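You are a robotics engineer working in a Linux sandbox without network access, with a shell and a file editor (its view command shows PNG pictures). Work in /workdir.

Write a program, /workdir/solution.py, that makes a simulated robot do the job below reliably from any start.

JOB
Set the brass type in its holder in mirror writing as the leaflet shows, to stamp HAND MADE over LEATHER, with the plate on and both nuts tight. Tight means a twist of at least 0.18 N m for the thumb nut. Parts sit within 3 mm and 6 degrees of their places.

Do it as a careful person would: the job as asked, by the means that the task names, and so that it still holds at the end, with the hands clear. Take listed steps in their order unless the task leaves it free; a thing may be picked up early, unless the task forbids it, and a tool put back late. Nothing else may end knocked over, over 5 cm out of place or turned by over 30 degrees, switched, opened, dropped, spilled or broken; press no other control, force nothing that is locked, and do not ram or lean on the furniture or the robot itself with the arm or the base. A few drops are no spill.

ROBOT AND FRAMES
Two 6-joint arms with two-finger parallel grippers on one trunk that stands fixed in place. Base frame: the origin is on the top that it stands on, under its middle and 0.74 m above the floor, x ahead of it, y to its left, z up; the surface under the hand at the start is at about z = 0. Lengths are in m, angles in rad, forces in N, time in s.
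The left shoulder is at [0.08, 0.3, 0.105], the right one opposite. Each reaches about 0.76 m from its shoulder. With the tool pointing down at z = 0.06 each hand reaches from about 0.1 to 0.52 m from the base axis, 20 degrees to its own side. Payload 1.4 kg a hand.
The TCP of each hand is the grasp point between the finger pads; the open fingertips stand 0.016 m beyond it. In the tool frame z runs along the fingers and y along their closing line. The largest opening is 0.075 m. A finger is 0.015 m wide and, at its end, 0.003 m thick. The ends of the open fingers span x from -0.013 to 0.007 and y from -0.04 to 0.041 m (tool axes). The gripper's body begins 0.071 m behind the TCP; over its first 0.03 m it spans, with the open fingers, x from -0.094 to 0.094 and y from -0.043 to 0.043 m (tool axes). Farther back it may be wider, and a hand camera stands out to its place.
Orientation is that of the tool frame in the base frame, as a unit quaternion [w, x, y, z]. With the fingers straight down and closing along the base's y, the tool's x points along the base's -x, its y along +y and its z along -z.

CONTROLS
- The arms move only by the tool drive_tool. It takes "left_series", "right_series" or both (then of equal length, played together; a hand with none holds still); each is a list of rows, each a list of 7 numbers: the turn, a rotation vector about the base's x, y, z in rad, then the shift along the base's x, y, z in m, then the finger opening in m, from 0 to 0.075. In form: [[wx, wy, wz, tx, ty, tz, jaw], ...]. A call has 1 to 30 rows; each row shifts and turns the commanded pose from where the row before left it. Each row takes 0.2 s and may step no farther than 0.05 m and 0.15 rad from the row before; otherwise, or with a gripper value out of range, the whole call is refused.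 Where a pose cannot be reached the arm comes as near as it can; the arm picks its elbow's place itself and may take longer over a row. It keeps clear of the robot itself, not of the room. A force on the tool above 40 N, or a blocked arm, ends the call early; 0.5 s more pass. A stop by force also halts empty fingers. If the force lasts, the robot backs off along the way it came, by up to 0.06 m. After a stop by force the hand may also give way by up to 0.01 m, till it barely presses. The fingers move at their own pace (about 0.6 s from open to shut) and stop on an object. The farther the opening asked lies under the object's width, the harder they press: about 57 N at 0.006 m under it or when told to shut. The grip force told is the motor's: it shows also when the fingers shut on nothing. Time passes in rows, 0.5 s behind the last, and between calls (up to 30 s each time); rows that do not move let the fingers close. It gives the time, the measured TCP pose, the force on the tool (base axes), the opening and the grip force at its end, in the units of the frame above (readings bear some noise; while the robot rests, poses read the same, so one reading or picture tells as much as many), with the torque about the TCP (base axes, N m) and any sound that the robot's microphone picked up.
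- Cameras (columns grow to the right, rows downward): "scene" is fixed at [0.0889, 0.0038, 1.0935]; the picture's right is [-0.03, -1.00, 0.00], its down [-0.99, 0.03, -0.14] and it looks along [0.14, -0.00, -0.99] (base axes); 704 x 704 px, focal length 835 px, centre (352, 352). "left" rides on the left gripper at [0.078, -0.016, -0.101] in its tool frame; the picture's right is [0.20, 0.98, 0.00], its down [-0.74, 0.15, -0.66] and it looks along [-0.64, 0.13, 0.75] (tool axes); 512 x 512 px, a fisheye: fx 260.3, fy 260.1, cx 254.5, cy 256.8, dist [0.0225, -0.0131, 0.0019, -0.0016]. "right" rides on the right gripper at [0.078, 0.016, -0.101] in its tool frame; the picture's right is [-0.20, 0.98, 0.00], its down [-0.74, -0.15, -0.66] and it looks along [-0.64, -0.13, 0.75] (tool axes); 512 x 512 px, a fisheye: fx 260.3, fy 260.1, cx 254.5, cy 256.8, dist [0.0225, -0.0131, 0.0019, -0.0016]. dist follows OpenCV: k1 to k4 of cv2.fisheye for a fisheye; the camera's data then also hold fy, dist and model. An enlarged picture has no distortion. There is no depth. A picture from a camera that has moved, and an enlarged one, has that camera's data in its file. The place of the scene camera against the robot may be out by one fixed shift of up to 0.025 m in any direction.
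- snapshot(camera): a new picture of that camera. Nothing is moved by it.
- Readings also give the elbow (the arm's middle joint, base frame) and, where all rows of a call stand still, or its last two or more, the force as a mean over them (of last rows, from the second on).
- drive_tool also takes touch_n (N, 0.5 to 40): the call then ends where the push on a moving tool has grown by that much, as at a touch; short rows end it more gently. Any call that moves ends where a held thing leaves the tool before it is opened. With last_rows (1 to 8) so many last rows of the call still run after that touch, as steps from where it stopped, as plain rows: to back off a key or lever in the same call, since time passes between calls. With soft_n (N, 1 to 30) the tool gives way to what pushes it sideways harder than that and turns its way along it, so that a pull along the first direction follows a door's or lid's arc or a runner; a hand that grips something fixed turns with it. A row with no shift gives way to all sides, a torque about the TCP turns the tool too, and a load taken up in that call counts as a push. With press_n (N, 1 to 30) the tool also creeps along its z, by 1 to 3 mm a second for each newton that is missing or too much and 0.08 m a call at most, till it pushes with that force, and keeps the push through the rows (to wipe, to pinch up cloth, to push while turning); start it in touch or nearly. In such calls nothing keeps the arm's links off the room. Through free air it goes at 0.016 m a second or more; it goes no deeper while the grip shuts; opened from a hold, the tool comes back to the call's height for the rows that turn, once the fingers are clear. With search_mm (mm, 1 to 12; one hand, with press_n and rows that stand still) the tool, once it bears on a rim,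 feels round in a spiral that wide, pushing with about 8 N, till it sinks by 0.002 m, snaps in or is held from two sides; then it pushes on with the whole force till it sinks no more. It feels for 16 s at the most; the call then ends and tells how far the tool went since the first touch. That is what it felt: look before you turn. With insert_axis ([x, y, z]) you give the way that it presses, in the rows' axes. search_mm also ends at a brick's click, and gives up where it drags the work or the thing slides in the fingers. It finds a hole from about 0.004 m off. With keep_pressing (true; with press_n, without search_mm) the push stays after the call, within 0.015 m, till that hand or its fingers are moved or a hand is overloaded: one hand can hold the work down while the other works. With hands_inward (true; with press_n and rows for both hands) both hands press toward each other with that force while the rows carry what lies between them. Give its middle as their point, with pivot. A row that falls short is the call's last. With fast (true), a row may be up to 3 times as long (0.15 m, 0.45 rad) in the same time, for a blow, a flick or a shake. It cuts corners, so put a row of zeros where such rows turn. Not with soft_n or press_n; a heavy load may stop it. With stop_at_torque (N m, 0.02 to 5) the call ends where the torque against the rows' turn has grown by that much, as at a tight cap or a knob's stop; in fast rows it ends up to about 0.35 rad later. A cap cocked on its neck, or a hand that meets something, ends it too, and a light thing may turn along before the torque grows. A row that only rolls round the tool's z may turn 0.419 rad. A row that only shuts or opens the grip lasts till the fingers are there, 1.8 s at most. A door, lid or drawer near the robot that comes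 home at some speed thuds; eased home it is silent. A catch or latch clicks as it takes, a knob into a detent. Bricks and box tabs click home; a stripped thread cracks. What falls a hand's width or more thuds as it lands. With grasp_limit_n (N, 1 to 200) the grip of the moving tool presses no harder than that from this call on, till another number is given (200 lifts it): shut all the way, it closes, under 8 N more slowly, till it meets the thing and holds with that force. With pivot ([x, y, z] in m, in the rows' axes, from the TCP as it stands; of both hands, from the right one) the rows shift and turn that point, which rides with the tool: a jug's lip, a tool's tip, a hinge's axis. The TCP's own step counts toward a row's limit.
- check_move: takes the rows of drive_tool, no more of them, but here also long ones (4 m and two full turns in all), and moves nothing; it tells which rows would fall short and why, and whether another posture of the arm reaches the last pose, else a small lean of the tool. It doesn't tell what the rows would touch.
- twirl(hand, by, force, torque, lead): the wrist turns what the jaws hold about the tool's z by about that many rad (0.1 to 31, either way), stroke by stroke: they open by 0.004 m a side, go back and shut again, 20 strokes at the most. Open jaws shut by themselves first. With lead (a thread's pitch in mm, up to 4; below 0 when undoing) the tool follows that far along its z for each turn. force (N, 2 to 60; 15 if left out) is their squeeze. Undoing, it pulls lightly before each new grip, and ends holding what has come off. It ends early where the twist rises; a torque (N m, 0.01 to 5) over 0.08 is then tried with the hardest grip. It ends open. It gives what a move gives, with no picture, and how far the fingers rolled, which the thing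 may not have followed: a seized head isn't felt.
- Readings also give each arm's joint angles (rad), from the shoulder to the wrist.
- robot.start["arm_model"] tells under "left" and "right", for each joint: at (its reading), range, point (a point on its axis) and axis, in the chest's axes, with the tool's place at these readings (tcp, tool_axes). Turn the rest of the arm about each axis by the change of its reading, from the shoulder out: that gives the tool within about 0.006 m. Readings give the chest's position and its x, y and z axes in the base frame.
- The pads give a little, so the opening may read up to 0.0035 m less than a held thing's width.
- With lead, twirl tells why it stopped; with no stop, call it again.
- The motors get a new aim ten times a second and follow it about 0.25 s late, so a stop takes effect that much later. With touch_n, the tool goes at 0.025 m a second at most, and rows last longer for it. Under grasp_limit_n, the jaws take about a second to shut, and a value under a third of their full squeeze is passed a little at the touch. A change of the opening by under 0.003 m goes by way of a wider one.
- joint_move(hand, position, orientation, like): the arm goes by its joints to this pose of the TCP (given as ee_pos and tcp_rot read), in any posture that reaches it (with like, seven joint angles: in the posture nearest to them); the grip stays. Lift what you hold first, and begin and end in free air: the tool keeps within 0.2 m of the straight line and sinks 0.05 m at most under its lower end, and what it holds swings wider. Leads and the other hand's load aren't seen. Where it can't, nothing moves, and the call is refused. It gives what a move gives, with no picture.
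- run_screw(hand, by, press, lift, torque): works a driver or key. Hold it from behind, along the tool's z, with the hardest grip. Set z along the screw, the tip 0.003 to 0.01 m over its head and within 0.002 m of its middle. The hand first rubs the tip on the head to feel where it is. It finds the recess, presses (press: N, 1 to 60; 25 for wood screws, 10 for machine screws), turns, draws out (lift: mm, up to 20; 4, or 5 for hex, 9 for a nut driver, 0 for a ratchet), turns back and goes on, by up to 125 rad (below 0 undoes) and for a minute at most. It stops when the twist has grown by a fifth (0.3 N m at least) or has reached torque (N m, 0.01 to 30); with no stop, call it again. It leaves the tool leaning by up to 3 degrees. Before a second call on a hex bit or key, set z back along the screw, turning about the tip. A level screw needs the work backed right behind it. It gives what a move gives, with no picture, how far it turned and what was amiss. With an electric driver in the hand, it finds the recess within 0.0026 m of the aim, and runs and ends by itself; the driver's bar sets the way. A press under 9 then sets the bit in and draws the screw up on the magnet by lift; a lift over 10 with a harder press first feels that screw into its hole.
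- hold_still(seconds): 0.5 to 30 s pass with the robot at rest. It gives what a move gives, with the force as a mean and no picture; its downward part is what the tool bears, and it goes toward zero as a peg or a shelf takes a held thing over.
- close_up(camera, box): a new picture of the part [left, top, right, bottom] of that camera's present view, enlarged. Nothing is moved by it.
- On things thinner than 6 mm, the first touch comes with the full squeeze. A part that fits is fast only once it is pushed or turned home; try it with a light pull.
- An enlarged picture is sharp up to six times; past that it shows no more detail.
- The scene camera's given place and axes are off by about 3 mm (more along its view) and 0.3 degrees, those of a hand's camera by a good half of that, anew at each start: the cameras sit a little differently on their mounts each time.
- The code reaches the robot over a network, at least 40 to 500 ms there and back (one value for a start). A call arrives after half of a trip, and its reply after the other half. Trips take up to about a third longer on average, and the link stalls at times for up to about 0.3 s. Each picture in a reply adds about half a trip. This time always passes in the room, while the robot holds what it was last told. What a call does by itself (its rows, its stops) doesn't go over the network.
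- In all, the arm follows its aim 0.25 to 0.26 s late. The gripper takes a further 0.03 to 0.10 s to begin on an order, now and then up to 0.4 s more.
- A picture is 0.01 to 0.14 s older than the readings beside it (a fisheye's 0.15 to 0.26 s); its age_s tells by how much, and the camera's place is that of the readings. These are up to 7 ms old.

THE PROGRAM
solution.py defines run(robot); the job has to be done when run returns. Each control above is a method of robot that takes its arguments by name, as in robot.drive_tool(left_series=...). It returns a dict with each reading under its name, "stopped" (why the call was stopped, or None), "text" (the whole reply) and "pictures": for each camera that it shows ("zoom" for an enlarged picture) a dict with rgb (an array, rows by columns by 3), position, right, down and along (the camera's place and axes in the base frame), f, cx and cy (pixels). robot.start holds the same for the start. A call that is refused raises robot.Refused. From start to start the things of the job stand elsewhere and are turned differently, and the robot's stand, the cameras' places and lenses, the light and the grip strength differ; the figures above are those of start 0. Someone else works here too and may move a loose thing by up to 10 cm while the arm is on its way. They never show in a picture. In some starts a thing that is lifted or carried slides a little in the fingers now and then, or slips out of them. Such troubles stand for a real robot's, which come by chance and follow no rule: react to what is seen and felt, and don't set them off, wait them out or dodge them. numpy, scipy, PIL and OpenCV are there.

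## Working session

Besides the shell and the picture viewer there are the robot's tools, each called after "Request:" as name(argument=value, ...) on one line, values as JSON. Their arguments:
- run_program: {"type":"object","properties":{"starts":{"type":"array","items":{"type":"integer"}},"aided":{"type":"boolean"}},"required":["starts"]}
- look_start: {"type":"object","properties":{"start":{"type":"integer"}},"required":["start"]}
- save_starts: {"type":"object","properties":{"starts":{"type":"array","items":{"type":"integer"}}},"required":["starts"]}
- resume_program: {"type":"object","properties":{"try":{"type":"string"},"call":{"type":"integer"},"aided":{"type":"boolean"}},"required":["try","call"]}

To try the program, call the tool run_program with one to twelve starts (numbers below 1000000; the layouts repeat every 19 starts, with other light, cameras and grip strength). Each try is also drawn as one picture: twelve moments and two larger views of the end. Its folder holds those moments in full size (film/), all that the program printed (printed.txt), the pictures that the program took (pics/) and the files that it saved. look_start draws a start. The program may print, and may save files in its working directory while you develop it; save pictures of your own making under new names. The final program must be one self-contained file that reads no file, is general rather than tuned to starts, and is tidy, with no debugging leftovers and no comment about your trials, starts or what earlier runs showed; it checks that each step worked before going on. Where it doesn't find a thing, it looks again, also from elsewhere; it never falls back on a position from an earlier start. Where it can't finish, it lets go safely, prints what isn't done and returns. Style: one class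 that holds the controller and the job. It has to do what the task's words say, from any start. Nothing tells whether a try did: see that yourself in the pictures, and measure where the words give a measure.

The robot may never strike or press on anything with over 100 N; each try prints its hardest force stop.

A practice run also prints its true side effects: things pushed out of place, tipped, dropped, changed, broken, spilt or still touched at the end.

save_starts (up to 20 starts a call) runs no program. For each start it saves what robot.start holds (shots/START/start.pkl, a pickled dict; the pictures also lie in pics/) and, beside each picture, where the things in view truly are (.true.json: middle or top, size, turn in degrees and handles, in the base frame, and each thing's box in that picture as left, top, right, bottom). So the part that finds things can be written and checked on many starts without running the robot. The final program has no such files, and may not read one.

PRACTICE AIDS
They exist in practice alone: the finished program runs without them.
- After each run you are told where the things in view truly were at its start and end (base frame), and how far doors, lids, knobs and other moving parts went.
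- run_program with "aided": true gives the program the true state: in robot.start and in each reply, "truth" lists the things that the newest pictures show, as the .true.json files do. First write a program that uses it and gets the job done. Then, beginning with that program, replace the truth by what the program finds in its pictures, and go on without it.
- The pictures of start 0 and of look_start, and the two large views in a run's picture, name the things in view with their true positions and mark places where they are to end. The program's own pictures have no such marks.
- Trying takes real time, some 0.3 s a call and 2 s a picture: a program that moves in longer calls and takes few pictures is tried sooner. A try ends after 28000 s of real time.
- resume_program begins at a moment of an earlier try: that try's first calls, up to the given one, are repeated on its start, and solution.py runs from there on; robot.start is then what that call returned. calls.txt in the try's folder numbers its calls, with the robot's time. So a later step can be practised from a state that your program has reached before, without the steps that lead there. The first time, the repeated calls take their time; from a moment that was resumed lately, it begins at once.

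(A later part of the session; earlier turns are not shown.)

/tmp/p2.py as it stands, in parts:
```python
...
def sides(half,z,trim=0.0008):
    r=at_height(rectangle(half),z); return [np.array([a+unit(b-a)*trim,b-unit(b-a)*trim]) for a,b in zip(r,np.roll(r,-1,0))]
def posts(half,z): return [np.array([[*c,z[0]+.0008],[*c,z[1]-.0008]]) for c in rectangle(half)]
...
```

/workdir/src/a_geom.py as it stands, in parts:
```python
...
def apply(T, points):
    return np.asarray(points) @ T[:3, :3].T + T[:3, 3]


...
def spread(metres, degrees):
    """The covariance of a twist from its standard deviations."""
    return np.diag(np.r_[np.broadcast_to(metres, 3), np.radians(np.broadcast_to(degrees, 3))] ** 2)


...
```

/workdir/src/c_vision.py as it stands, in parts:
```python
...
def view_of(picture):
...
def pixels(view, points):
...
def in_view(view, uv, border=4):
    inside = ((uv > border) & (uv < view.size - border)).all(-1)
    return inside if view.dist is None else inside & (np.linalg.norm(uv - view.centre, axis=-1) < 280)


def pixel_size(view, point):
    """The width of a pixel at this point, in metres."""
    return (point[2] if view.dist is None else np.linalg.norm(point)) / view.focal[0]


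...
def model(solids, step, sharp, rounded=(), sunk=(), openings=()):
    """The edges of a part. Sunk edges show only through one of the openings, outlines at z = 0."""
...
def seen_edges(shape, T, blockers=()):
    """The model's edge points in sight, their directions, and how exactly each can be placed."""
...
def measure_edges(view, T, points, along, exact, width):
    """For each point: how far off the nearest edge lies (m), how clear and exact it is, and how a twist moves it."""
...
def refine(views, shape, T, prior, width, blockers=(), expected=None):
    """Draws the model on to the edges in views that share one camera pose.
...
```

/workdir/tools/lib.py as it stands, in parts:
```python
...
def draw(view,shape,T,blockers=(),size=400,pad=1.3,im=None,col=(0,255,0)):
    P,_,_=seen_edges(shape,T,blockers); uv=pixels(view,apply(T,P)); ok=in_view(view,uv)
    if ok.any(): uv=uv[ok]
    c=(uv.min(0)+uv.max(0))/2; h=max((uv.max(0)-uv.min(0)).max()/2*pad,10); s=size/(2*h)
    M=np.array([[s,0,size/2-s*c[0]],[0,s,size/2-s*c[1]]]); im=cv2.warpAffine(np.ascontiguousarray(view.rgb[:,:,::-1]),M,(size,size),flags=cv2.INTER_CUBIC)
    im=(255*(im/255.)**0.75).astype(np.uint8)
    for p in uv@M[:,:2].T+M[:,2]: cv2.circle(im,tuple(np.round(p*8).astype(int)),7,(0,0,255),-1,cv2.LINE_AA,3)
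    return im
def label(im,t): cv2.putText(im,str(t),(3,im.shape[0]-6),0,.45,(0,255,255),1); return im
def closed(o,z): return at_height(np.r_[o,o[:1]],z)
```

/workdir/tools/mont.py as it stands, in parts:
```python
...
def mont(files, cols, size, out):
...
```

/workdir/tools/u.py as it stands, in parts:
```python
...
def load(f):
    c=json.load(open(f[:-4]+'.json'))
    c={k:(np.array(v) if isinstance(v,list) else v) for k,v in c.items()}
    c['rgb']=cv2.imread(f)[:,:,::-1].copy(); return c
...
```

```bash
cd /workdir; cat src/head.py src/a_geom.py src/c_vision.py; cat tools/lib.py tools/u.py tools/mont.py
```

```text
import itertools
import math
from types import SimpleNamespace as Record

import cv2
import numpy as np
from numpy.lib.stride_tricks import sliding_window_view
from scipy.spatial import ConvexHull
from scipy.spatial.transform import Rotation


# ---------------------------------------------------------------- frames and solids

UP = np.array([0.0, 0.0, 1.0])
DOWN = np.diag([-1.0, 1.0, -1.0])       # the tool with its fingers straight down


def turn(vector):
    return cv2.Rodrigues(np.asarray(vector, float))[0]


def turn_of(R):
    return Rotation.from_matrix(R).as_rotvec()


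def rx(a):
    c, s = math.cos(a), math.sin(a)
    return np.array([[1, 0, 0], [0, c, -s], [0, s, c]])


def ry(a):
    c, s = math.cos(a), math.sin(a)
    return np.array([[c, 0, s], [0, 1, 0], [-s, 0, c]])


def rz(a):
    c, s = math.cos(a), math.sin(a)
    return np.array([[c, -s, 0], [s, c, 0], [0, 0, 1]])


def pose(R=np.eye(3), p=(0, 0, 0)):
    T = np.eye(4)
    T[:3, :3], T[:3, 3] = R, p
    return T


def shift(x=0.0, y=0.0, z=0.0):
    return pose(p=(x, y, z))


def inv(T):
    return pose(T[:3, :3].T, -T[:3, :3].T @ T[:3, 3])


def apply(T, points):
    return np.asarray(points) @ T[:3, :3].T + T[:3, 3]


def twist(x):
    """The pose for a small shift and turn, six numbers."""
    return pose(turn(x[3:]), x[:3])


def twist_of(T):
    return np.r_[T[:3, 3], turn_of(T[:3, :3])]


def adjoint(T):
    """Carries a twist given in the frame T out into the frame that T is given in."""
    R, A = T[:3, :3], np.zeros((6, 6))
    A[:3, :3] = A[3:, 3:] = R
    A[:3, 3:] = np.cross(T[:3, 3], R.T).T
    return A


def spread(metres, degrees):
    """The covariance of a twist from its standard deviations."""
    return np.diag(np.r_[np.broadcast_to(metres, 3), np.radians(np.broadcast_to(degrees, 3))] ** 2)


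def unit(v):
    return v / (np.linalg.norm(v, axis=-1, keepdims=True) + 1e-12)


def apart(A, B):
    return float(np.linalg.norm(A[:3, 3] - B[:3, 3]))


def angle(a, b):
    return math.acos(np.clip(np.dot(a, b), -1, 1))


def swing(a, b):
    """The least turn that takes the direction a to b."""
    return turn(unit(np.cross(a, b)) * angle(a, b))


def hull(corners):
    """A convex solid, as the rows (normal, offset) of its faces."""
    return np.unique(ConvexHull(np.asarray(corners, float)).equations.round(7), axis=0)


def box_corners(x, y, z):
    return np.array(list(itertools.product(x, y, z)), float)


def box(x, y, z):
    return np.c_[np.r_[-np.eye(3), np.eye(3)], [x[0], y[0], z[0], -x[1], -y[1], -z[1]]]


def ring(radius, n=24, centre=(0, 0)):
    a = np.arange(n) * 2 * np.pi / n
    return np.c_[radius * np.cos(a), radius * np.sin(a)] + centre


def rectangle(half, centre=(0, 0)):
    return np.array([(-1, -1), (1, -1), (1, 1), (-1, 1)]) * half + centre


def at_height(outline, z):
    return np.c_[outline, np.full(len(outline), z)]


def cylinder(radius, z, centre=(0, 0)):
    return hull(np.vstack([at_height(ring(radius, 12, centre), h) for h in z]))


def placed(T, solids, grow=0.0):
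    """The solids, given in the frame T, in the outer frame."""
    back = inv(T)
    return [s @ back - [0, 0, 0, grow] for s in solids]


def distance(solids, points):
    """How far each point is from the nearest solid (below zero inside one)."""
    least = np.full(np.shape(points)[:-1], np.inf)
    for s in solids:
        least = np.minimum(least, (points @ s[:, :3].T + s[:, 3]).max(-1))
    return least


def hidden(solids, points, eye):
    """Which points have one of the solids between them and the eye."""
    out = np.zeros(len(points), bool)
    for s in solids:
        a = points @ s[:, :3].T + s[:, 3]
        b = s[:, :3] @ eye + s[:, 3] - a
        t = -a / np.where(abs(b) < 1e-12, 1e-12, b)
        out |= np.where(b < 0, t, 0).max(1) < np.where(b >= 0, t, 1).min(1)
    return out
# ---------------------------------------------------------------- fitting models to pictures
# Poses in this section are given in the camera's frame.

def view_of(picture):
    u, _, vt = np.linalg.svd(np.c_[picture["right"], picture["down"], picture["along"]])
    rgb = np.asarray(picture["rgb"])
    return Record(rgb=rgb, smooth=cv2.GaussianBlur(rgb.astype(np.float32), (0, 0), 0.7), size=rgb.shape[0],
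                  read=pose(u @ vt, picture["position"]), dist=picture.get("dist"),
                  focal=np.array([picture["f"], picture.get("fy", picture["f"])]),
                  centre=np.array([picture["cx"], picture["cy"]]) - 0.5)


def pixels(view, points):
    xy, z = points[..., :2], points[..., 2:]
    if view.dist is None:
        return view.centre + view.focal * xy / np.maximum(z, 1e-3)
    r = np.linalg.norm(xy, axis=-1, keepdims=True) + 1e-12
    t = np.arctan2(r, z)
    bent = t * np.polyval([*view.dist[::-1], 1], np.minimum(t, 1.3) ** 2)
    return view.centre + view.focal * xy * bent / r


def in_view(view, uv, border=4):
    inside = ((uv > border) & (uv < view.size - border)).all(-1)
    return inside if view.dist is None else inside & (np.linalg.norm(uv - view.centre, axis=-1) < 280)


def pixel_size(view, point):
    """The width of a pixel at this point, in metres."""
    return (point[2] if view.dist is None else np.linalg.norm(point)) / view.focal[0]


def sample(image, uv):
    uv = uv.astype(np.float32)
    return cv2.remap(image, uv[..., 0], uv[..., 1], cv2.INTER_LINEAR, borderMode=cv2.BORDER_REPLICATE)


def flatten(view, plane, low, high, cell):
    """The picture laid out on a plane's x (columns) and y (rows), and which cells it shows."""
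    x, y = np.meshgrid(np.arange(low[0], high[0], cell), np.arange(low[1], high[1], cell))
    uv = pixels(view, apply(plane, np.dstack([x, y, 0 * x])))
    blur = 0.4 * cell / pixel_size(view, apply(plane, [x.mean(), y.mean(), 0]))
    image = cv2.GaussianBlur(view.smooth, (0, 0), blur) if blur > 0.6 else view.smooth
    return sample(image, uv), in_view(view, uv, 1)


def edge_points(lines, step):
    """Points along the lines, with their directions and the number of the line that each is on."""
    points, along, owner = [], [], []
    for k, line in enumerate(lines):
        steps = np.diff(line, axis=0)
        ends = np.cumsum(np.linalg.norm(steps, axis=1))
        n = max(1, round(ends[-1] / step))
        s = (np.arange(n) + 0.5) / n * ends[-1]
        i = np.searchsorted(ends, s)
        along.append(unit(steps[i]))
        points.append(line[i + 1] - along[-1] * (ends[i] - s)[:, None])
        owner.append(np.full(n, k))
    return np.vstack(points), np.vstack(along), np.concatenate(owner)


def model(solids, step, sharp, rounded=(), sunk=(), openings=()):
    """The edges of a part. Sunk edges show only through one of the openings, outlines at z = 0."""
    points, along, owner = edge_points([*sharp, *rounded, *sunk], step)
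    kind = np.searchsorted(np.cumsum([len(sharp), len(rounded)]), owner, "right")
    shafts = [hull(np.r_[at_height(o, -1.0), at_height(o, 1.0)]) for o in openings]
    nearest = np.argmin([distance([s], points) for s in shafts], axis=0) if shafts else 0
    return Record(points=points, along=along, solids=solids, cores=placed(np.eye(4), solids, -0.0003),
                  rounded=kind == 1, shafts=shafts, shaft_of=np.where(kind == 2, nearest, -1))


def seen_edges(shape, T, blockers=()):
    """The model's edge points in sight, their directions, and how exactly each can be placed."""
    eye, points = inv(T)[:3, 3], shape.points
    seen = ~hidden(shape.cores, points, eye)
    for k, shaft in enumerate(shape.shafts):
        sunk = shape.shaft_of == k
        p = points[sunk]
        seen[sunk] = distance([shaft], p + (eye - p) * p[:, 2:] / (p[:, 2:] - eye[2])) < -0.0003
    seen[seen] = ~hidden(blockers, apply(T, points[seen]), np.zeros(3))
    vague = shape.rounded[seen]
    if vague.any():     # a rounded edge is exact only as part of the outline
        vague &= hidden(shape.cores, 2 * points[seen] - eye, eye)
    return points[seen], shape.along[seen], np.where(vague, 0.1, 1.0)


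def edge_maps(image, shown):
    """For eight directions, how clearly an edge runs that way at each cell (0 to 1)."""
    root = np.sqrt(image + 10)
    gx, gy = (cv2.Sobel(root, cv2.CV_32F, *d) / 4 for d in ((1, 0), (0, 1)))
    xx, xy, yy = (gx * gx).sum(2), (gx * gy).sum(2), (gy * gy).sum(2)
    shown = cv2.erode(shown.astype(np.uint8), np.ones((3, 3)))
    maps = []
    for a in np.arange(8) * np.pi / 8:
        lead = np.maximum(math.cos(2 * a) * (yy - xx) - 2 * math.sin(2 * a) * xy, 0)
        maps.append(cv2.GaussianBlur(shown * (lead / (xx + yy + 0.12)) ** 2, (0, 0), 0.8))
    return np.array(maps, np.float32)


def search(view, shape, poses, plane, reach, cell, blockers=(), keep=4, most=120):
    """Slides each pose over the plane, by up to reach; gives the best few as (score, pose)."""
    back = inv(plane)
    eye = back[:3, 3]

    def drop(p):
        return (p + (eye - p) * p[:, 2:] / (p[:, 2:] - eye[2]))[:, :2]

    drawn = []
    for T in poses:
        points, along, _ = seen_edges(shape, T, blockers)
        pick = np.flatnonzero(in_view(view, pixels(view, apply(T, points))))
        if len(pick) >= 12:
            pick = pick[np.linspace(0, len(pick) - 1, min(most, len(pick))).astype(int)]
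            p = drop(apply(back @ T, points[pick]))
            d = drop(apply(back @ T, points[pick] + 1e-4 * along[pick])) - p
            drawn.append((T, p, np.round(np.arctan2(d[:, 1], d[:, 0]) * 8 / np.pi).astype(int) % 8))
    if not drawn:
        return []
    n = int(reach / cell)
    spots = np.vstack([p for _, p, _ in drawn])
    low, high = spots.min(0) - n * cell, spots.max(0) + (n + 2) * cell
    if (high - low).max() > 1500 * cell:
        return []
    windows = sliding_window_view(edge_maps(*flatten(view, plane, low, high, cell)), (2 * n + 1,) * 2, (1, 2))
    found = []
    for T, p, direction in drawn:
        i = np.round((p - low) / cell).astype(int) - n
        scores = windows[direction, i[:, 1], i[:, 0]].mean(0)
        row, column = np.unravel_index(scores.argmax(), scores.shape)
        found.append((float(scores[row, column]), plane @ shift((column - n) * cell, (row - n) * cell) @ back @ T))
    best = []
    for score, T in sorted(found, key=lambda f: -f[0]):
        if len(best) < keep and all(abs(apply(T, shape.points[::9]) - apply(B, shape.points[::9])).max() > 5 * cell
                                    for _, B in best):
            best.append((score, T))
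    return best


def measure_edges(view, T, points, along, exact, width):
    """For each point: how far off the nearest edge lies (m), how clear and exact it is, and how a twist moves it."""
    uv = pixels(view, apply(T, points))
    inside = in_view(view, uv)
    uv, points, along = uv[inside], points[inside], along[inside]
    if not len(uv):
        return np.zeros(0), np.zeros(0), np.zeros(0), np.zeros((0, 6))
    slope = np.stack([pixels(view, apply(T, points + 1e-6 * e)) - uv for e in np.eye(3)], 2) * 1e6
    tangent = unit(np.einsum("nij,nj->ni", slope, along))
    normal = tangent[:, ::-1] * [-1, 1]
    pull = np.einsum("ni,nij->nj", normal, slope)
    size = pixel_size(view, apply(T, points.mean(0)))
    sigma = max(width / size, 1.0)
    step = max(0.5, sigma / 5)
    s = np.arange(-14, 15) * step
    line = uv[:, None] + s[:, None] * normal[:, None]
    profile = sum(sample(view.smooth, line + k * step * tangent[:, None]) for k in (-3, -1, 1, 3)) / 4
    rise = np.linalg.norm(profile[:, 2:] - profile[:, :-2], axis=2)
    strength = rise[:, 1:-1] / np.sqrt(profile[:, 2:-2].max(2) + 10)
    peak = (rise[:, 1:-1] >= rise[:, :-2]) & (rise[:, 1:-1] > rise[:, 2:])
    clear = peak * strength ** 2 / (strength ** 2 + 0.5 ** 2)
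    k, n = (clear * np.exp(-0.5 * (s[2:-2] / sigma) ** 2)).argmax(1), np.arange(len(uv))
    a, b, c = rise[n, k], rise[n, k + 1], rise[n, k + 2]
    offset = s[k + 2] + step * np.clip(0.5 * (a - c) / np.minimum(a - 2 * b + c, -1e-6), -1, 1)
    return offset * size, clear[n, k], exact[inside], np.c_[pull, np.cross(points, pull)] * size


def refine(views, shape, T, prior, width, blockers=(), expected=None):
    """Draws the model on to the edges in views that share one camera pose.

    prior is the covariance of the pose round expected. Gives the pose, its covariance
    and the share of the model's edges that were found.
    """
    expected = T if expected is None else expected
    size = min(pixel_size(v, T[:3, 3]) for v in views)
    fine, stiffness = max(size, 0.00018), np.linalg.inv(prior)
    widths = np.geomspace(max(width, fine), fine, 5)
    fit = Record(pose=T, cov=prior, share=0.0, count=0)
    for w in [widths[0], *widths, fine]:
        edges = seen_edges(shape, T, blockers)
        offset, clear, exact, J = map(np.concatenate, zip(*(measure_edges(v, T, *edges, w) for v in views)))
        if len(offset) < 12:
            return Record(pose=T, cov=prior, share=0.0, count=0)
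        x, away = np.zeros(6), twist_of(inv(T) @ expected)
        for _ in range(4):
            trust = clear * (exact if w < 0.0005 else 1) / (1 + ((offset - J @ x) / (0.7 * w)) ** 2) ** 2 / w ** 2
            information = J.T @ (J * trust[:, None]) + stiffness
            x = np.linalg.solve(information, J.T @ (trust * offset) + stiffness @ away)
        T = T @ twist(x)
        found = (abs(offset - J @ x) < 1.2 * fine + 0.0003 * (1 - exact)) * np.minimum(clear / 0.3, 1)
        fit = Record(pose=T, cov=np.linalg.inv(information), share=float(found.mean()), count=len(offset))
    return fit
import os; os.environ['OMP_NUM_THREADS']='1'; os.environ['OPENBLAS_NUM_THREADS']='1'
import glob, sys, pickle, json, time
sys.path.insert(0,'/workdir/tools')
from mont import mont
from u import load
for _f in ['/workdir/src/head.py']+sorted(glob.glob('/workdir/src/[a-z]_*.py')): exec(compile(open(_f).read(),_f,'exec'))
def quatR(q): return Rotation.from_quat([q[1],q[2],q[3],q[0]]).as_matrix()
def draw(view,shape,T,blockers=(),size=400,pad=1.3,im=None,col=(0,255,0)):
    P,_,_=seen_edges(shape,T,blockers); uv=pixels(view,apply(T,P)); ok=in_view(view,uv)
    if ok.any(): uv=uv[ok]
    c=(uv.min(0)+uv.max(0))/2; h=max((uv.max(0)-uv.min(0)).max()/2*pad,10); s=size/(2*h)
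    M=np.array([[s,0,size/2-s*c[0]],[0,s,size/2-s*c[1]]]); im=cv2.warpAffine(np.ascontiguousarray(view.rgb[:,:,::-1]),M,(size,size),flags=cv2.INTER_CUBIC)
    im=(255*(im/255.)**0.75).astype(np.uint8)
    for p in uv@M[:,:2].T+M[:,2]: cv2.circle(im,tuple(np.round(p*8).astype(int)),7,(0,0,255),-1,cv2.LINE_AA,3)
    return im
def label(im,t): cv2.putText(im,str(t),(3,im.shape[0]-6),0,.45,(0,255,255),1); return im
def closed(o,z): return at_height(np.r_[o,o[:1]],z)
import json, cv2, numpy as np, pickle, sys
sys.path.insert(0,'/workdir'); sys.path.insert(0,'/workdir/tools')
from mont import mont
np.set_printoptions(precision=4,suppress=True,linewidth=170)
def load(f):
    c=json.load(open(f[:-4]+'.json'))
    c={k:(np.array(v) if isinstance(v,list) else v) for k,v in c.items()}
    c['rgb']=cv2.imread(f)[:,:,::-1].copy(); return c
def proj(c,P):
    d=np.atleast_2d(P)-c['position']; x,y,z=d@c['right'],d@c['down'],d@c['along']
    if 'dist' in c:
        r=np.hypot(x,y)+1e-12; t=np.arctan2(r,z); k=c['dist']; td=t*(1+k[0]*t**2+k[1]*t**4+k[2]*t**6+k[3]*t**8)
        return np.c_[c['cx']+c['f']*td*x/r,c['cy']+c['fy']*td*y/r]
    return np.c_[c['cx']+c['f']*x/z,c['cy']+c['f']*y/z]
def rect(c,ctr,half,res,ax=(0,-1,0),ay=(-1,0,0)):
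    u=np.arange(-half[0],half[0],res); v=np.arange(-half[1],half[1],res); U,V=np.meshgrid(u,v)
    P=np.array(ctr)+U.reshape(-1,1)*np.array(ax)+V.reshape(-1,1)*np.array(ay)
    m=proj(c,P).astype(np.float32).reshape(*U.shape,2)
    return cv2.remap(c['rgb'],m[...,0],m[...,1],cv2.INTER_CUBIC)
import sys, cv2, numpy as np
def mont(files, cols, size, out):
    ims=[]
    for f in files:
        im=cv2.imread(f) if isinstance(f,str) else f
        h,w=im.shape[:2]; s=size/max(h,w)
        im=cv2.resize(im,(int(round(w*s)),int(round(h*s))),interpolation=cv2.INTER_AREA if s<1 else cv2.INTER_CUBIC)
        c=np.zeros((size,size,3),np.uint8); c[:im.shape[0],:im.shape[1]]=im
        if isinstance(f,str): cv2.putText(c,f.split('/')[-1][:-4],(3,12),0,0.4,(0,255,255),1)
        ims.append(c)
    while len(ims)%cols: ims.append(np.zeros((size,size,3),np.uint8))
    cv2.imwrite(out,np.vstack([np.hstack(ims[i:i+cols]) for i in range(0,len(ims),cols)]))
if __name__=='__main__':
    mont(sys.argv[4:],int(sys.argv[2]),int(sys.argv[3]),sys.argv[1])
```

```bash
cd /workdir; cat kin.py base_dev.py; cat /tmp/p2.py; ls /tmp/*.pkl
```

```text
import numpy as np
from scipy.spatial.transform import Rotation as Ro
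def rv(v): return Ro.from_rotvec(np.asarray(v,float)).as_matrix()
def logr(R): return Ro.from_matrix(R).as_rotvec()
def rx(a): c,s=np.cos(a),np.sin(a); return np.array([[1,0,0],[0,c,-s],[0,s,c]])
def ry(a): c,s=np.cos(a),np.sin(a); return np.array([[c,0,s],[0,1,0],[-s,0,c]])
def rz(a): c,s=np.cos(a),np.sin(a); return np.array([[c,-s,0],[s,c,0],[0,0,1]])
DOWN=np.diag([-1.,1,-1])
SIDE={'left':1,'right':-1}
def quatR(q): return Ro.from_quat([q[1],q[2],q[3],q[0]]).as_matrix()
# canonical angles: a0 about +z, a1,a2,a3 about +y (0 at upright / level / down), a4 about +x, a5 about +z
def canon(h,q):
    s=SIDE[h]; return np.array([-s*q[0],q[1],q[3]-np.pi/2,q[4]-np.pi/2,s*(q[5]-np.pi/2),s*q[6]])
def fk(h,a,frames=False):
    p=np.array([0.06,0.3*SIDE[h],0.064]); R=rz(a[0]); F=[(p,R[:,2])]
    p=p+R@[0.02,0,0.041]; R=R@ry(a[1]); F.append((p,R[:,1]))
    p=p+R@[0,0,0.264]; R=R@ry(a[2]); F.append((p,R[:,1]))
    p=p+R@[0.245,0,0.06]; R=R@ry(a[3]); F.append((p,R[:,1]))
    p=p+R@[0,0,-0.074]; R=R@rx(a[4]); F.append((p,R[:,0]))
    R=R@rz(a[5]); F.append((p,R[:,2]))
    p=p+R@[-0.0441,0,-0.1663]
    return (p,R@DOWN,F) if frames else (p,R@DOWN)
def ik(h,p,R):
    M=R@DOWN; w=p-M@[-0.0441,0,-0.1663]; d=w-[0.06,0.3*SIDE[h],0.105]
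    a0=np.arctan2(d[1],d[0]); N=rz(-a0)@M
    a4=np.arcsin(-N[1,2]); pit=np.arctan2(N[0,2],N[2,2]); a5=np.arctan2(N[1,0],N[1,1])
    r=np.hypot(d[0],d[1])-0.02+0.074*np.sin(pit); z=d[2]+0.074*np.cos(pit)
    l1,l2=0.264,np.hypot(.245,.06); c=(r*r+z*z-l1*l1-l2*l2)/(2*l1*l2)
    if abs(c)>1: return None
    e=np.arccos(c); a1=np.arctan2(r,z)-np.arctan2(l2*np.sin(e),l1+l2*np.cos(e))
    a2=e-np.arctan2(.245,.06)
    return np.array([a0,a1,a2,pit-a1-a2,a4,a5])
LO=np.array([-2.58,-1.536,0.035-np.pi/2,-1.536-np.pi/2,-1.536,-2.059]); HI=np.array([2.58,2.059,3.054-np.pi/2,1.536-np.pi/2,1.536,2.059])
def margin(h,p,R):
    a=ik(h,p,R)
    return -9 if a is None else min((a-LO).min(),(HI-a).min())
def tool(yaw,pitch=0,roll=0): return rz(yaw)@ry(pitch)@rx(roll)@DOWN
import pickle, time
class Dev:
    def __init__(s, robot):
        s.robot=robot; s.r=robot.start; s.log=[]
        s.cmd={h:s.pose(h) for h in SIDE}; s.jaw={h:0.075 for h in SIDE}
    def pose(s,h): return np.array(s.r[h+'_ee_pos']), quatR(s.r[h+'_tcp_rot'])
    def rows(s,h,p,R,jaw,n):
        p0,R0=s.cmd[h]; return [[*map(float,logr(R@R0.T)/n),*map(float,(p-p0)/n),jaw]]*n
    def go(s,goals,jaw=None,step=0.035,still=0,**kw):
        n=1
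        for h,(p,R) in goals.items():
            p0,R0=s.cmd[h]; n=max(n,int(np.ceil(max(np.linalg.norm(p-p0)/step,np.linalg.norm(logr(R@R0.T))/0.14))))
        a={}
        for h,(p,R) in goals.items():
            if jaw is not None: s.jaw[h]=jaw
            a[h+'_series']=s.rows(h,np.array(p),R,s.jaw[h],n)+[[0,0,0,0,0,0,s.jaw[h]]]*still; s.cmd[h]=(np.array(p,float),R)
        for i in range(0,n+still,30):
            s.r=s.robot.drive_tool(**{k:v[i:i+30] for k,v in a.items()},**kw)
            if s.r['stopped']: print('STOP',s.r['stopped']); break
        return s.r
    def rec(s,tag,pic,**kw):
        s.log.append(dict(tag=tag,pic=pic,r={k:v for k,v in s.r.items() if k not in('pictures','text','truth')},cmd=dict(s.cmd),**kw))
    def snap(s,cam): return s.robot.snapshot(camera=cam)['pictures'][cam]
    def zoom(s,cam,box): return s.robot.close_up(camera=cam,box=[int(round(b)) for b in box])['pictures']['zoom']
    def save(s): pickle.dump(s.log,open('log.pkl','wb'))
def proj(c,P):
    d=np.atleast_2d(P)-c['position']; x,y,z=d@c['right'],d@c['down'],d@c['along']
    if 'dist' in c:
        r=np.hypot(x,y)+1e-12; t=np.arctan2(r,z); k=c['dist']; td=t*(1+k[0]*t**2+k[1]*t**4+k[2]*t**6+k[3]*t**8)
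        return np.c_[c['cx']+c['f']*td*x/r,c['cy']+c['fy']*td*y/r]
    return np.c_[c['cx']+c['f']*x/z,c['cy']+c['f']*y/z]
import sys; sys.path.insert(0,'/workdir/tools')
from lib import *
def sides(half,z,trim=0.0008):
    r=at_height(rectangle(half),z); return [np.array([a+unit(b-a)*trim,b-unit(b-a)*trim]) for a,b in zip(r,np.roll(r,-1,0))]
def posts(half,z): return [np.array([[*c,z[0]+.0008],[*c,z[1]-.0008]]) for c in rectangle(half)]
D0=dict(fx=7.8,fy=9.8,bx=7.7,by=7.7,z0=-12.3,z1=-5.7,z2=10.8,dx=7.2,dy=7.2,z3=11)
def plines(D):
    d=Record(**{k:v/1000 for k,v in D.items()}); f=(d.fx,d.fy); b=(d.bx,d.by)
    return sides((d.dx,d.dy),d.z3), sides(f,d.z0)+sides(f,d.z1)[0::2]+posts(f,(d.z0,d.z1))+posts(b,(d.z1,d.z2))+sides(b,d.z2)+sides(b,d.z1)[0::2], [box((-d.fx,d.fx),(-d.fy,d.fy),(d.z0,d.z1)),box((-d.bx,d.bx),(-d.by,d.by),(d.z0,d.z2))]
def piece(D,step=.001):
    a,b,c=plines(D); return model(c,step,a,b)
def tune(mk,D,free,data,blk=lambda i:()):
    S=mk(D); H=np.zeros((len(free),)*2); g=np.zeros(len(free)); dP=[]
    for k in free:
        S2=mk({**D,k:D[k]+1e-4}); dP.append((S2.points-S.points)*1e4)
    dP=np.array(dP); sh=[]
    for i,d in enumerate(data):
        f=refine([d.v],S,d.T,spread(.005,5),.0005,blk(i)); d.T=f.pose; sh.append(f.share); d.share=f.share
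        P,A,E=seen_edges(S,d.T,blk(i)); ok=in_view(d.v,pixels(d.v,apply(d.T,P))); P,A,E=P[ok],A[ok],E[ok]
        idx=[np.flatnonzero((S.points==p).all(1))[0] for p in P]
        off,cl,ex,J=measure_edges(d.v,d.T,P,A,E,.0003); w=cl*ex/(1+(off/.0002)**2)**2
        K=np.einsum('knj,nj->nk',dP[:,idx],J[:,:3]); Hi=np.linalg.inv(J.T@(J*w[:,None])+1e-9*np.eye(6)); B=K.T@(J*w[:,None])
        H+=K.T@(K*w[:,None])-B@Hi@B.T; g+=K.T@(w*off)-B@Hi@(J.T@(w*off))
    x=np.linalg.solve(H+1e-7*np.eye(len(free)),g); print(round(np.mean(sh),3),{k:round(float(D[k]+v),2) for k,v in zip(free,x)})
    return {**D,**{k:D[k]+v for k,v in zip(free,x)}}
if __name__=='__main__':
    S=piece(D0); data=[]
    for st in (6,9):
      for e in pickle.load(open(f'runs/006_start{st}/log.pkl','rb')):
        if e['name'] in('plate','holder'): continue
        v=view_of(e['pic']); C=inv(v.read); P=e['P']
        poses=[C@pose(rz(np.radians(a+e['yaw'])),P+[0,0,dz]) for a in (np.arange(-12,13,4) if len(e['name'])>1 else np.arange(-40,41,4)) for dz in (-.008,0,.008)]
        r=search(v,S,poses,C@pose(p=P),.025,.0004)
        f=max([refine([v],S,T,spread(.005,5),.0008) for _,T in r],key=lambda f:f.share)
        if f.share>.7: data.append(Record(v=v,T=f.pose,name=e['name'].split()[-2 if ' ' in e['name'] else 0],pic=e['pic']))
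    print(len(data),sorted(d.name for d in data)); D=D0
    for it in range(6): D=tune(piece,D,[k for k in D if k not in('fy','z0')],data)
    pickle.dump([(d.pic,d.T,d.name) for d in data],open('/tmp/p2.pkl','wb')); print(np.round(sorted(d.share for d in data),2))
    ims=[]
    for n in sorted({d.name for d in data}):
        for z in (.0125,):
            F=[flatten(d.v,d.T@shift(z=z),(-.008,-.008),(.008,.008),.00005)[0][::-1,:,::-1] for d in data if d.name==n]
            ims.append(label(np.mean([f/np.percentile(f,95)*220 for f in F],0).clip(0,255).astype(np.uint8),f'{n} {len(F)}'))
    mont(ims,5,320,'/tmp/a.png')
/tmp/cal0.pkl
/tmp/cal2.pkl
/tmp/cal6.pkl
/tmp/cal9.pkl
/tmp/calb0.pkl
/tmp/calb2.pkl
/tmp/calb6.pkl
/tmp/calb9.pkl
/tmp/p1.pkl
/tmp/p2.pkl
```

View /workdir/start0/pics/000_scene.png

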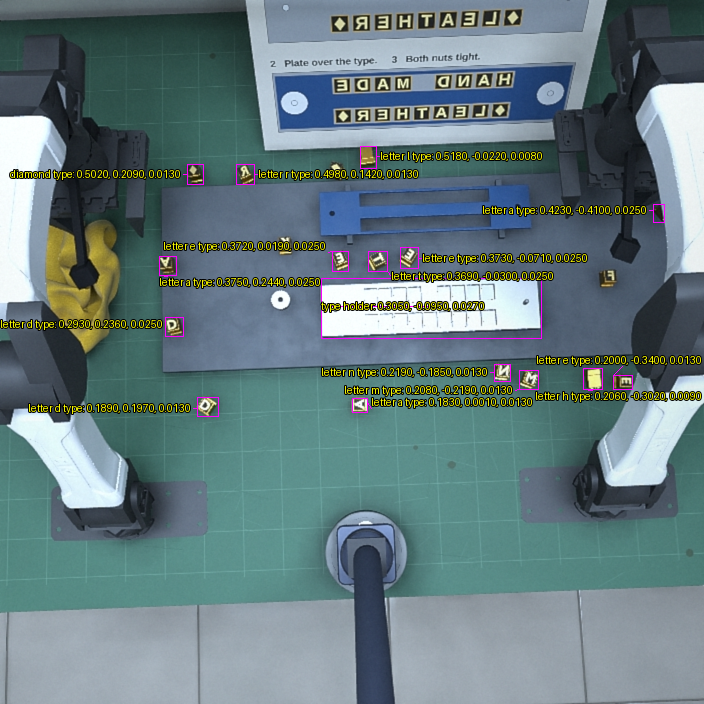

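View /tmp/a.png

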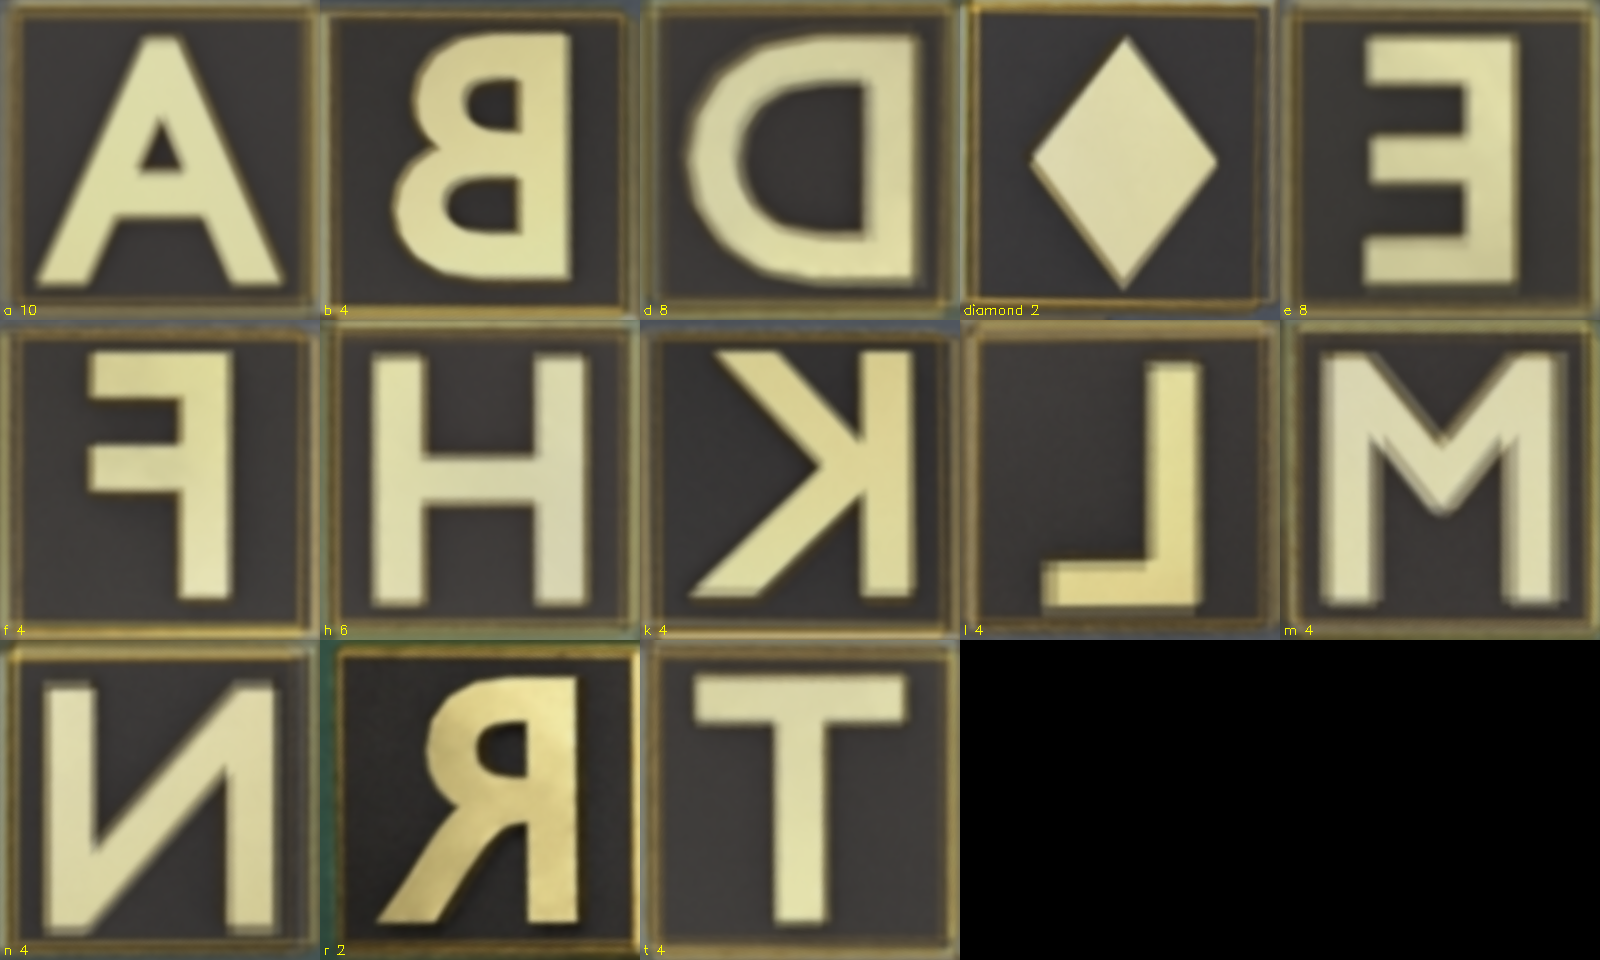

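```bash
cd /workdir; cat > /tmp/p3.py <<'EOF'
import sys; sys.path.insert(0,'/workdir/tools'); sys.path.insert(0,'/tmp')
from lib import *
from p2 import sides,posts,tune
GLYPHS = {
    "A": ["-9 62 9 62 62 -62 36 -62 22 -28 -22 -28 -36 -62 -62 -62", "0 20 11 -5 -11 -5"],
    "B": ["44 62 0 62 -19 57 -30 45 -34 29 -30 15 -21 4 -36 -5 -44 -25 -39 -44 -24 -58 -5 -62 44 -62",
          "20 39 3 39 -7 33 -7 21 3 13 20 13", "20 -10 -5 -10 -16 -18 -16 -31 -5 -38 20 -38"],
    "D": ["57 62 8 62 -20 56 -40 41 -52 21 -56 0 -52 -21 -40 -41 -20 -56 8 -62 57 -62",
          "33 39 5 39 -15 32 -27 16 -31 0 -27 -16 -15 -32 5 -39 33 -39"],
    "E": ["38 62 -38 62 -38 39 14 39 14 12 -35 12 -35 -11 14 -11 14 -39 -38 -39 -38 -62 38 -62"],
    "F": ["35 62 -35 62 -35 39 10 39 10 14 -35 14 -35 -9 10 -9 10 -62 35 -62"],
    "H": ["53 62 28 62 28 12 -28 12 -28 62 -53 62 -53 -62 -28 -62 -28 -11 28 -11 28 -62 53 -62"],
    "K": ["56 62 31 62 31 16 -11 62 -43 62 10 5 -56 -62 -19 -62 31 -8 31 -62 56 -62"],
    "L": ["38 62 13 62 13 -39 -38 -39 -38 -62 38 -62"],
    "M": ["60 62 35 62 0 18 -35 62 -60 62 -60 -62 -35 -62 -35 24 0 -19 35 24 35 -62 60 -62"],
    "N": ["57 62 36 62 -32 -20 -32 62 -57 62 -57 -62 -36 -62 32 20 32 -62 57 -62"],
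    "R": ["49 62 10 62 -11 57 -23 43 -26 26 -21 8 -10 -3 -25 -21 -50 -62 -21 -62 0 -28 12 -15 24 -12 24 -62 49 -62",
          "24 39 8 38 -1 31 -1 20 8 12 24 11"],
    "T": ["53 62 -53 62 -53 39 -12 39 -12 -62 12 -62 12 39 53 39"],
    "*": ["0 63 -46 0 0 -63 46 0"]}
G={k:[np.array(o.split(),float).reshape(-1,2)/1e4 for o in v] for k,v in GLYPHS.items()}
D0=dict(fx=7.73,fy=9.8,bx=7.8,by=7.8,z0=-12.3,z1=-5.0,z2=11.4,dx=7.27,z3=11.6,z4=12.7,sc=10)
def piece(D,n,step=.001):
    d=Record(**{k:v/1000 for k,v in D.items()}); f=(d.fx,d.fy); b=(d.bx,d.by)
    return model([box((-d.fx,d.fx),(-d.fy,d.fy),(d.z0,d.z1)),box((-d.bx,d.bx),(-d.by,d.by),(d.z0,d.z2))],step,
      sides((d.dx,d.dx),d.z3)+[closed(o*d.sc*100,d.z4) for o in G[n]], sides(f,d.z0)+sides(f,d.z1)[0::2]+posts(f,(d.z0,d.z1))+posts(b,(d.z1,d.z2))+sides(b,d.z2)+sides(b,d.z1)[0::2])
def tune2(mk,D,free,data):
    H=np.zeros((len(free),)*2); g=np.zeros(len(free)); sh=[]
    for i,d in enumerate(data):
        S=mk(D,d); dP=np.array([(mk({**D,k:D[k]+1e-4},d).points-S.points)*1e4 for k in free]); blk=getattr(d,'blk',())
        f=refine([d.v],S,d.T,spread(.005,5),.0005,blk); d.T=f.pose; sh.append(f.share); d.share=f.share
        P,A,E=seen_edges(S,d.T,blk); ok=in_view(d.v,pixels(d.v,apply(d.T,P))); P,A,E=P[ok],A[ok],E[ok]
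        idx=[np.flatnonzero((S.points==p).all(1))[0] for p in P]
        w0=max(.0003,pixel_size(d.v,d.T[:3,3]))
        off,cl,ex,J=measure_edges(d.v,d.T,P,A,E,w0); w=cl*ex/(1+(off/(.7*w0))**2)**2
        K=np.einsum('knj,nj->nk',dP[:,idx],J[:,:3]); Hi=np.linalg.inv(J.T@(J*w[:,None])+1e-9*np.eye(6)); B=K.T@(J*w[:,None])
        H+=K.T@(K*w[:,None])-B@Hi@B.T; g+=K.T@(w*off)-B@Hi@(J.T@(w*off))
    x=np.linalg.solve(H+1e-7*np.eye(len(free)),g); print(round(np.mean(sh),3),{k:round(float(D[k]+v),2) for k,v in zip(free,x)},flush=True)
    return {**D,**{k:D[k]+v for k,v in zip(free,x)}}
if __name__=='__main__':
    data=[Record(v=view_of(p),T=T,name='*' if n=='diamond' else n.upper()) for p,T,n in pickle.load(open('/tmp/p2.pkl','rb'))]
    D=D0
    for it in range(7): D=tune2(lambda D,d:piece(D,d.name),D,[k for k in D if k not in('fy','z0')],data)
    ims=[]
    for n in G:
        d=[d for d in data if d.name==n][0]; ims.append(label(draw(d.v,piece(D,n),d.T),f'{n} {d.share:.2f}'))
    mont(ims,5,320,'/tmp/a.png')
    pickle.dump([(d.v,d.T,d.name) for d in data],open('/tmp/p3.pkl','wb'))
EOF
time python3 /tmp/p3.py
```

```text
0.939 {'fx': 7.74, 'bx': 7.8, 'by': 7.82, 'z1': -4.9, 'z2': 11.58, 'dx': 7.27, 'z3': 11.73, 'z4': 13.11, 'sc': 9.94}
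0.961 {'fx': 7.75, 'bx': 7.81, 'by': 7.83, 'z1': -4.84, 'z2': 11.73, 'dx': 7.28, 'z3': 11.87, 'z4': 13.37, 'sc': 9.91}
0.964 {'fx': 7.75, 'bx': 7.81, 'by': 7.84, 'z1': -4.79, 'z2': 11.79, 'dx': 7.28, 'z3': 11.93, 'z4': 13.47, 'sc': 9.89}
0.967 {'fx': 7.76, 'bx': 7.81, 'by': 7.85, 'z1': -4.77, 'z2': 11.82, 'dx': 7.28, 'z3': 11.96, 'z4': 13.52, 'sc': 9.89}
0.97 {'fx': 7.76, 'bx': 7.81, 'by': 7.86, 'z1': -4.74, 'z2': 11.86, 'dx': 7.28, 'z3': 12.0, 'z4': 13.56, 'sc': 9.89}
0.969 {'fx': 7.76, 'bx': 7.81, 'by': 7.86, 'z1': -4.72, 'z2': 11.88, 'dx': 7.28, 'z3': 12.02, 'z4': 13.59, 'sc': 9.89}
0.969 {'fx': 7.76, 'bx': 7.81, 'by': 7.86, 'z1': -4.7, 'z2': 11.89, 'dx': 7.28, 'z3': 12.04, 'z4': 13.61, 'sc': 9.89}
real	0m17.829s
user	0m16.655s
sys	0m1.092s
```

View /tmp/a.png

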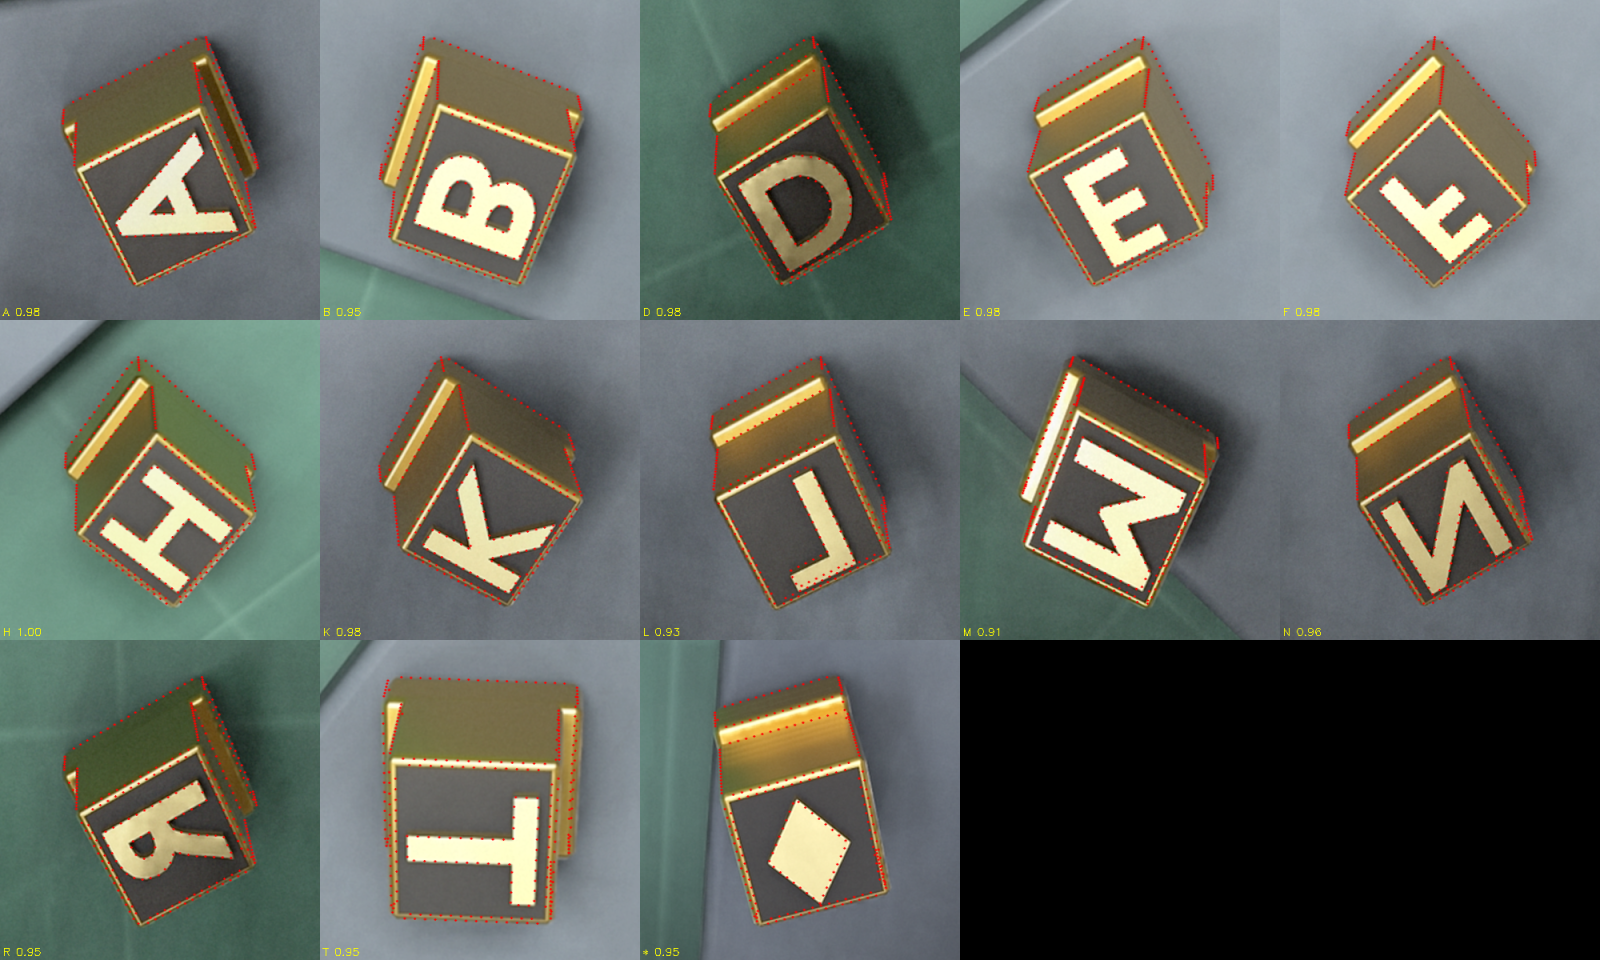

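```bash
cd /workdir
cat > /tmp/q1.py <<'EOF'
import sys; sys.path.insert(0,'/workdir/tools')
from lib import *
ims=[]
for st in (6,9):
  for i,e in enumerate(pickle.load(open(f'runs/006_start{st}/log.pkl','rb'))):
    if e['name'] in('plate','holder'): ims.append(label(np.ascontiguousarray(e['pic']['rgb'][:,:,::-1]),f"{st} {i} {e['name']} {e['pic']['f']:.0f}"))
for i,e in enumerate(pickle.load(open(f'runs/005_start0/log.pkl','rb'))):
    if e['tag'] in('nut','part','scene','extra') and e['pic'] is not None: ims.append(label(np.ascontiguousarray(e['pic']['rgb'][:,:,::-1]),f"0 {i} {e['tag']} {e['pic']['f']:.0f}"))
print(len(ims)); mont(ims,8,220,'/tmp/a.png')
EOF
python3 /tmp/q1.py
```

```text
42
```

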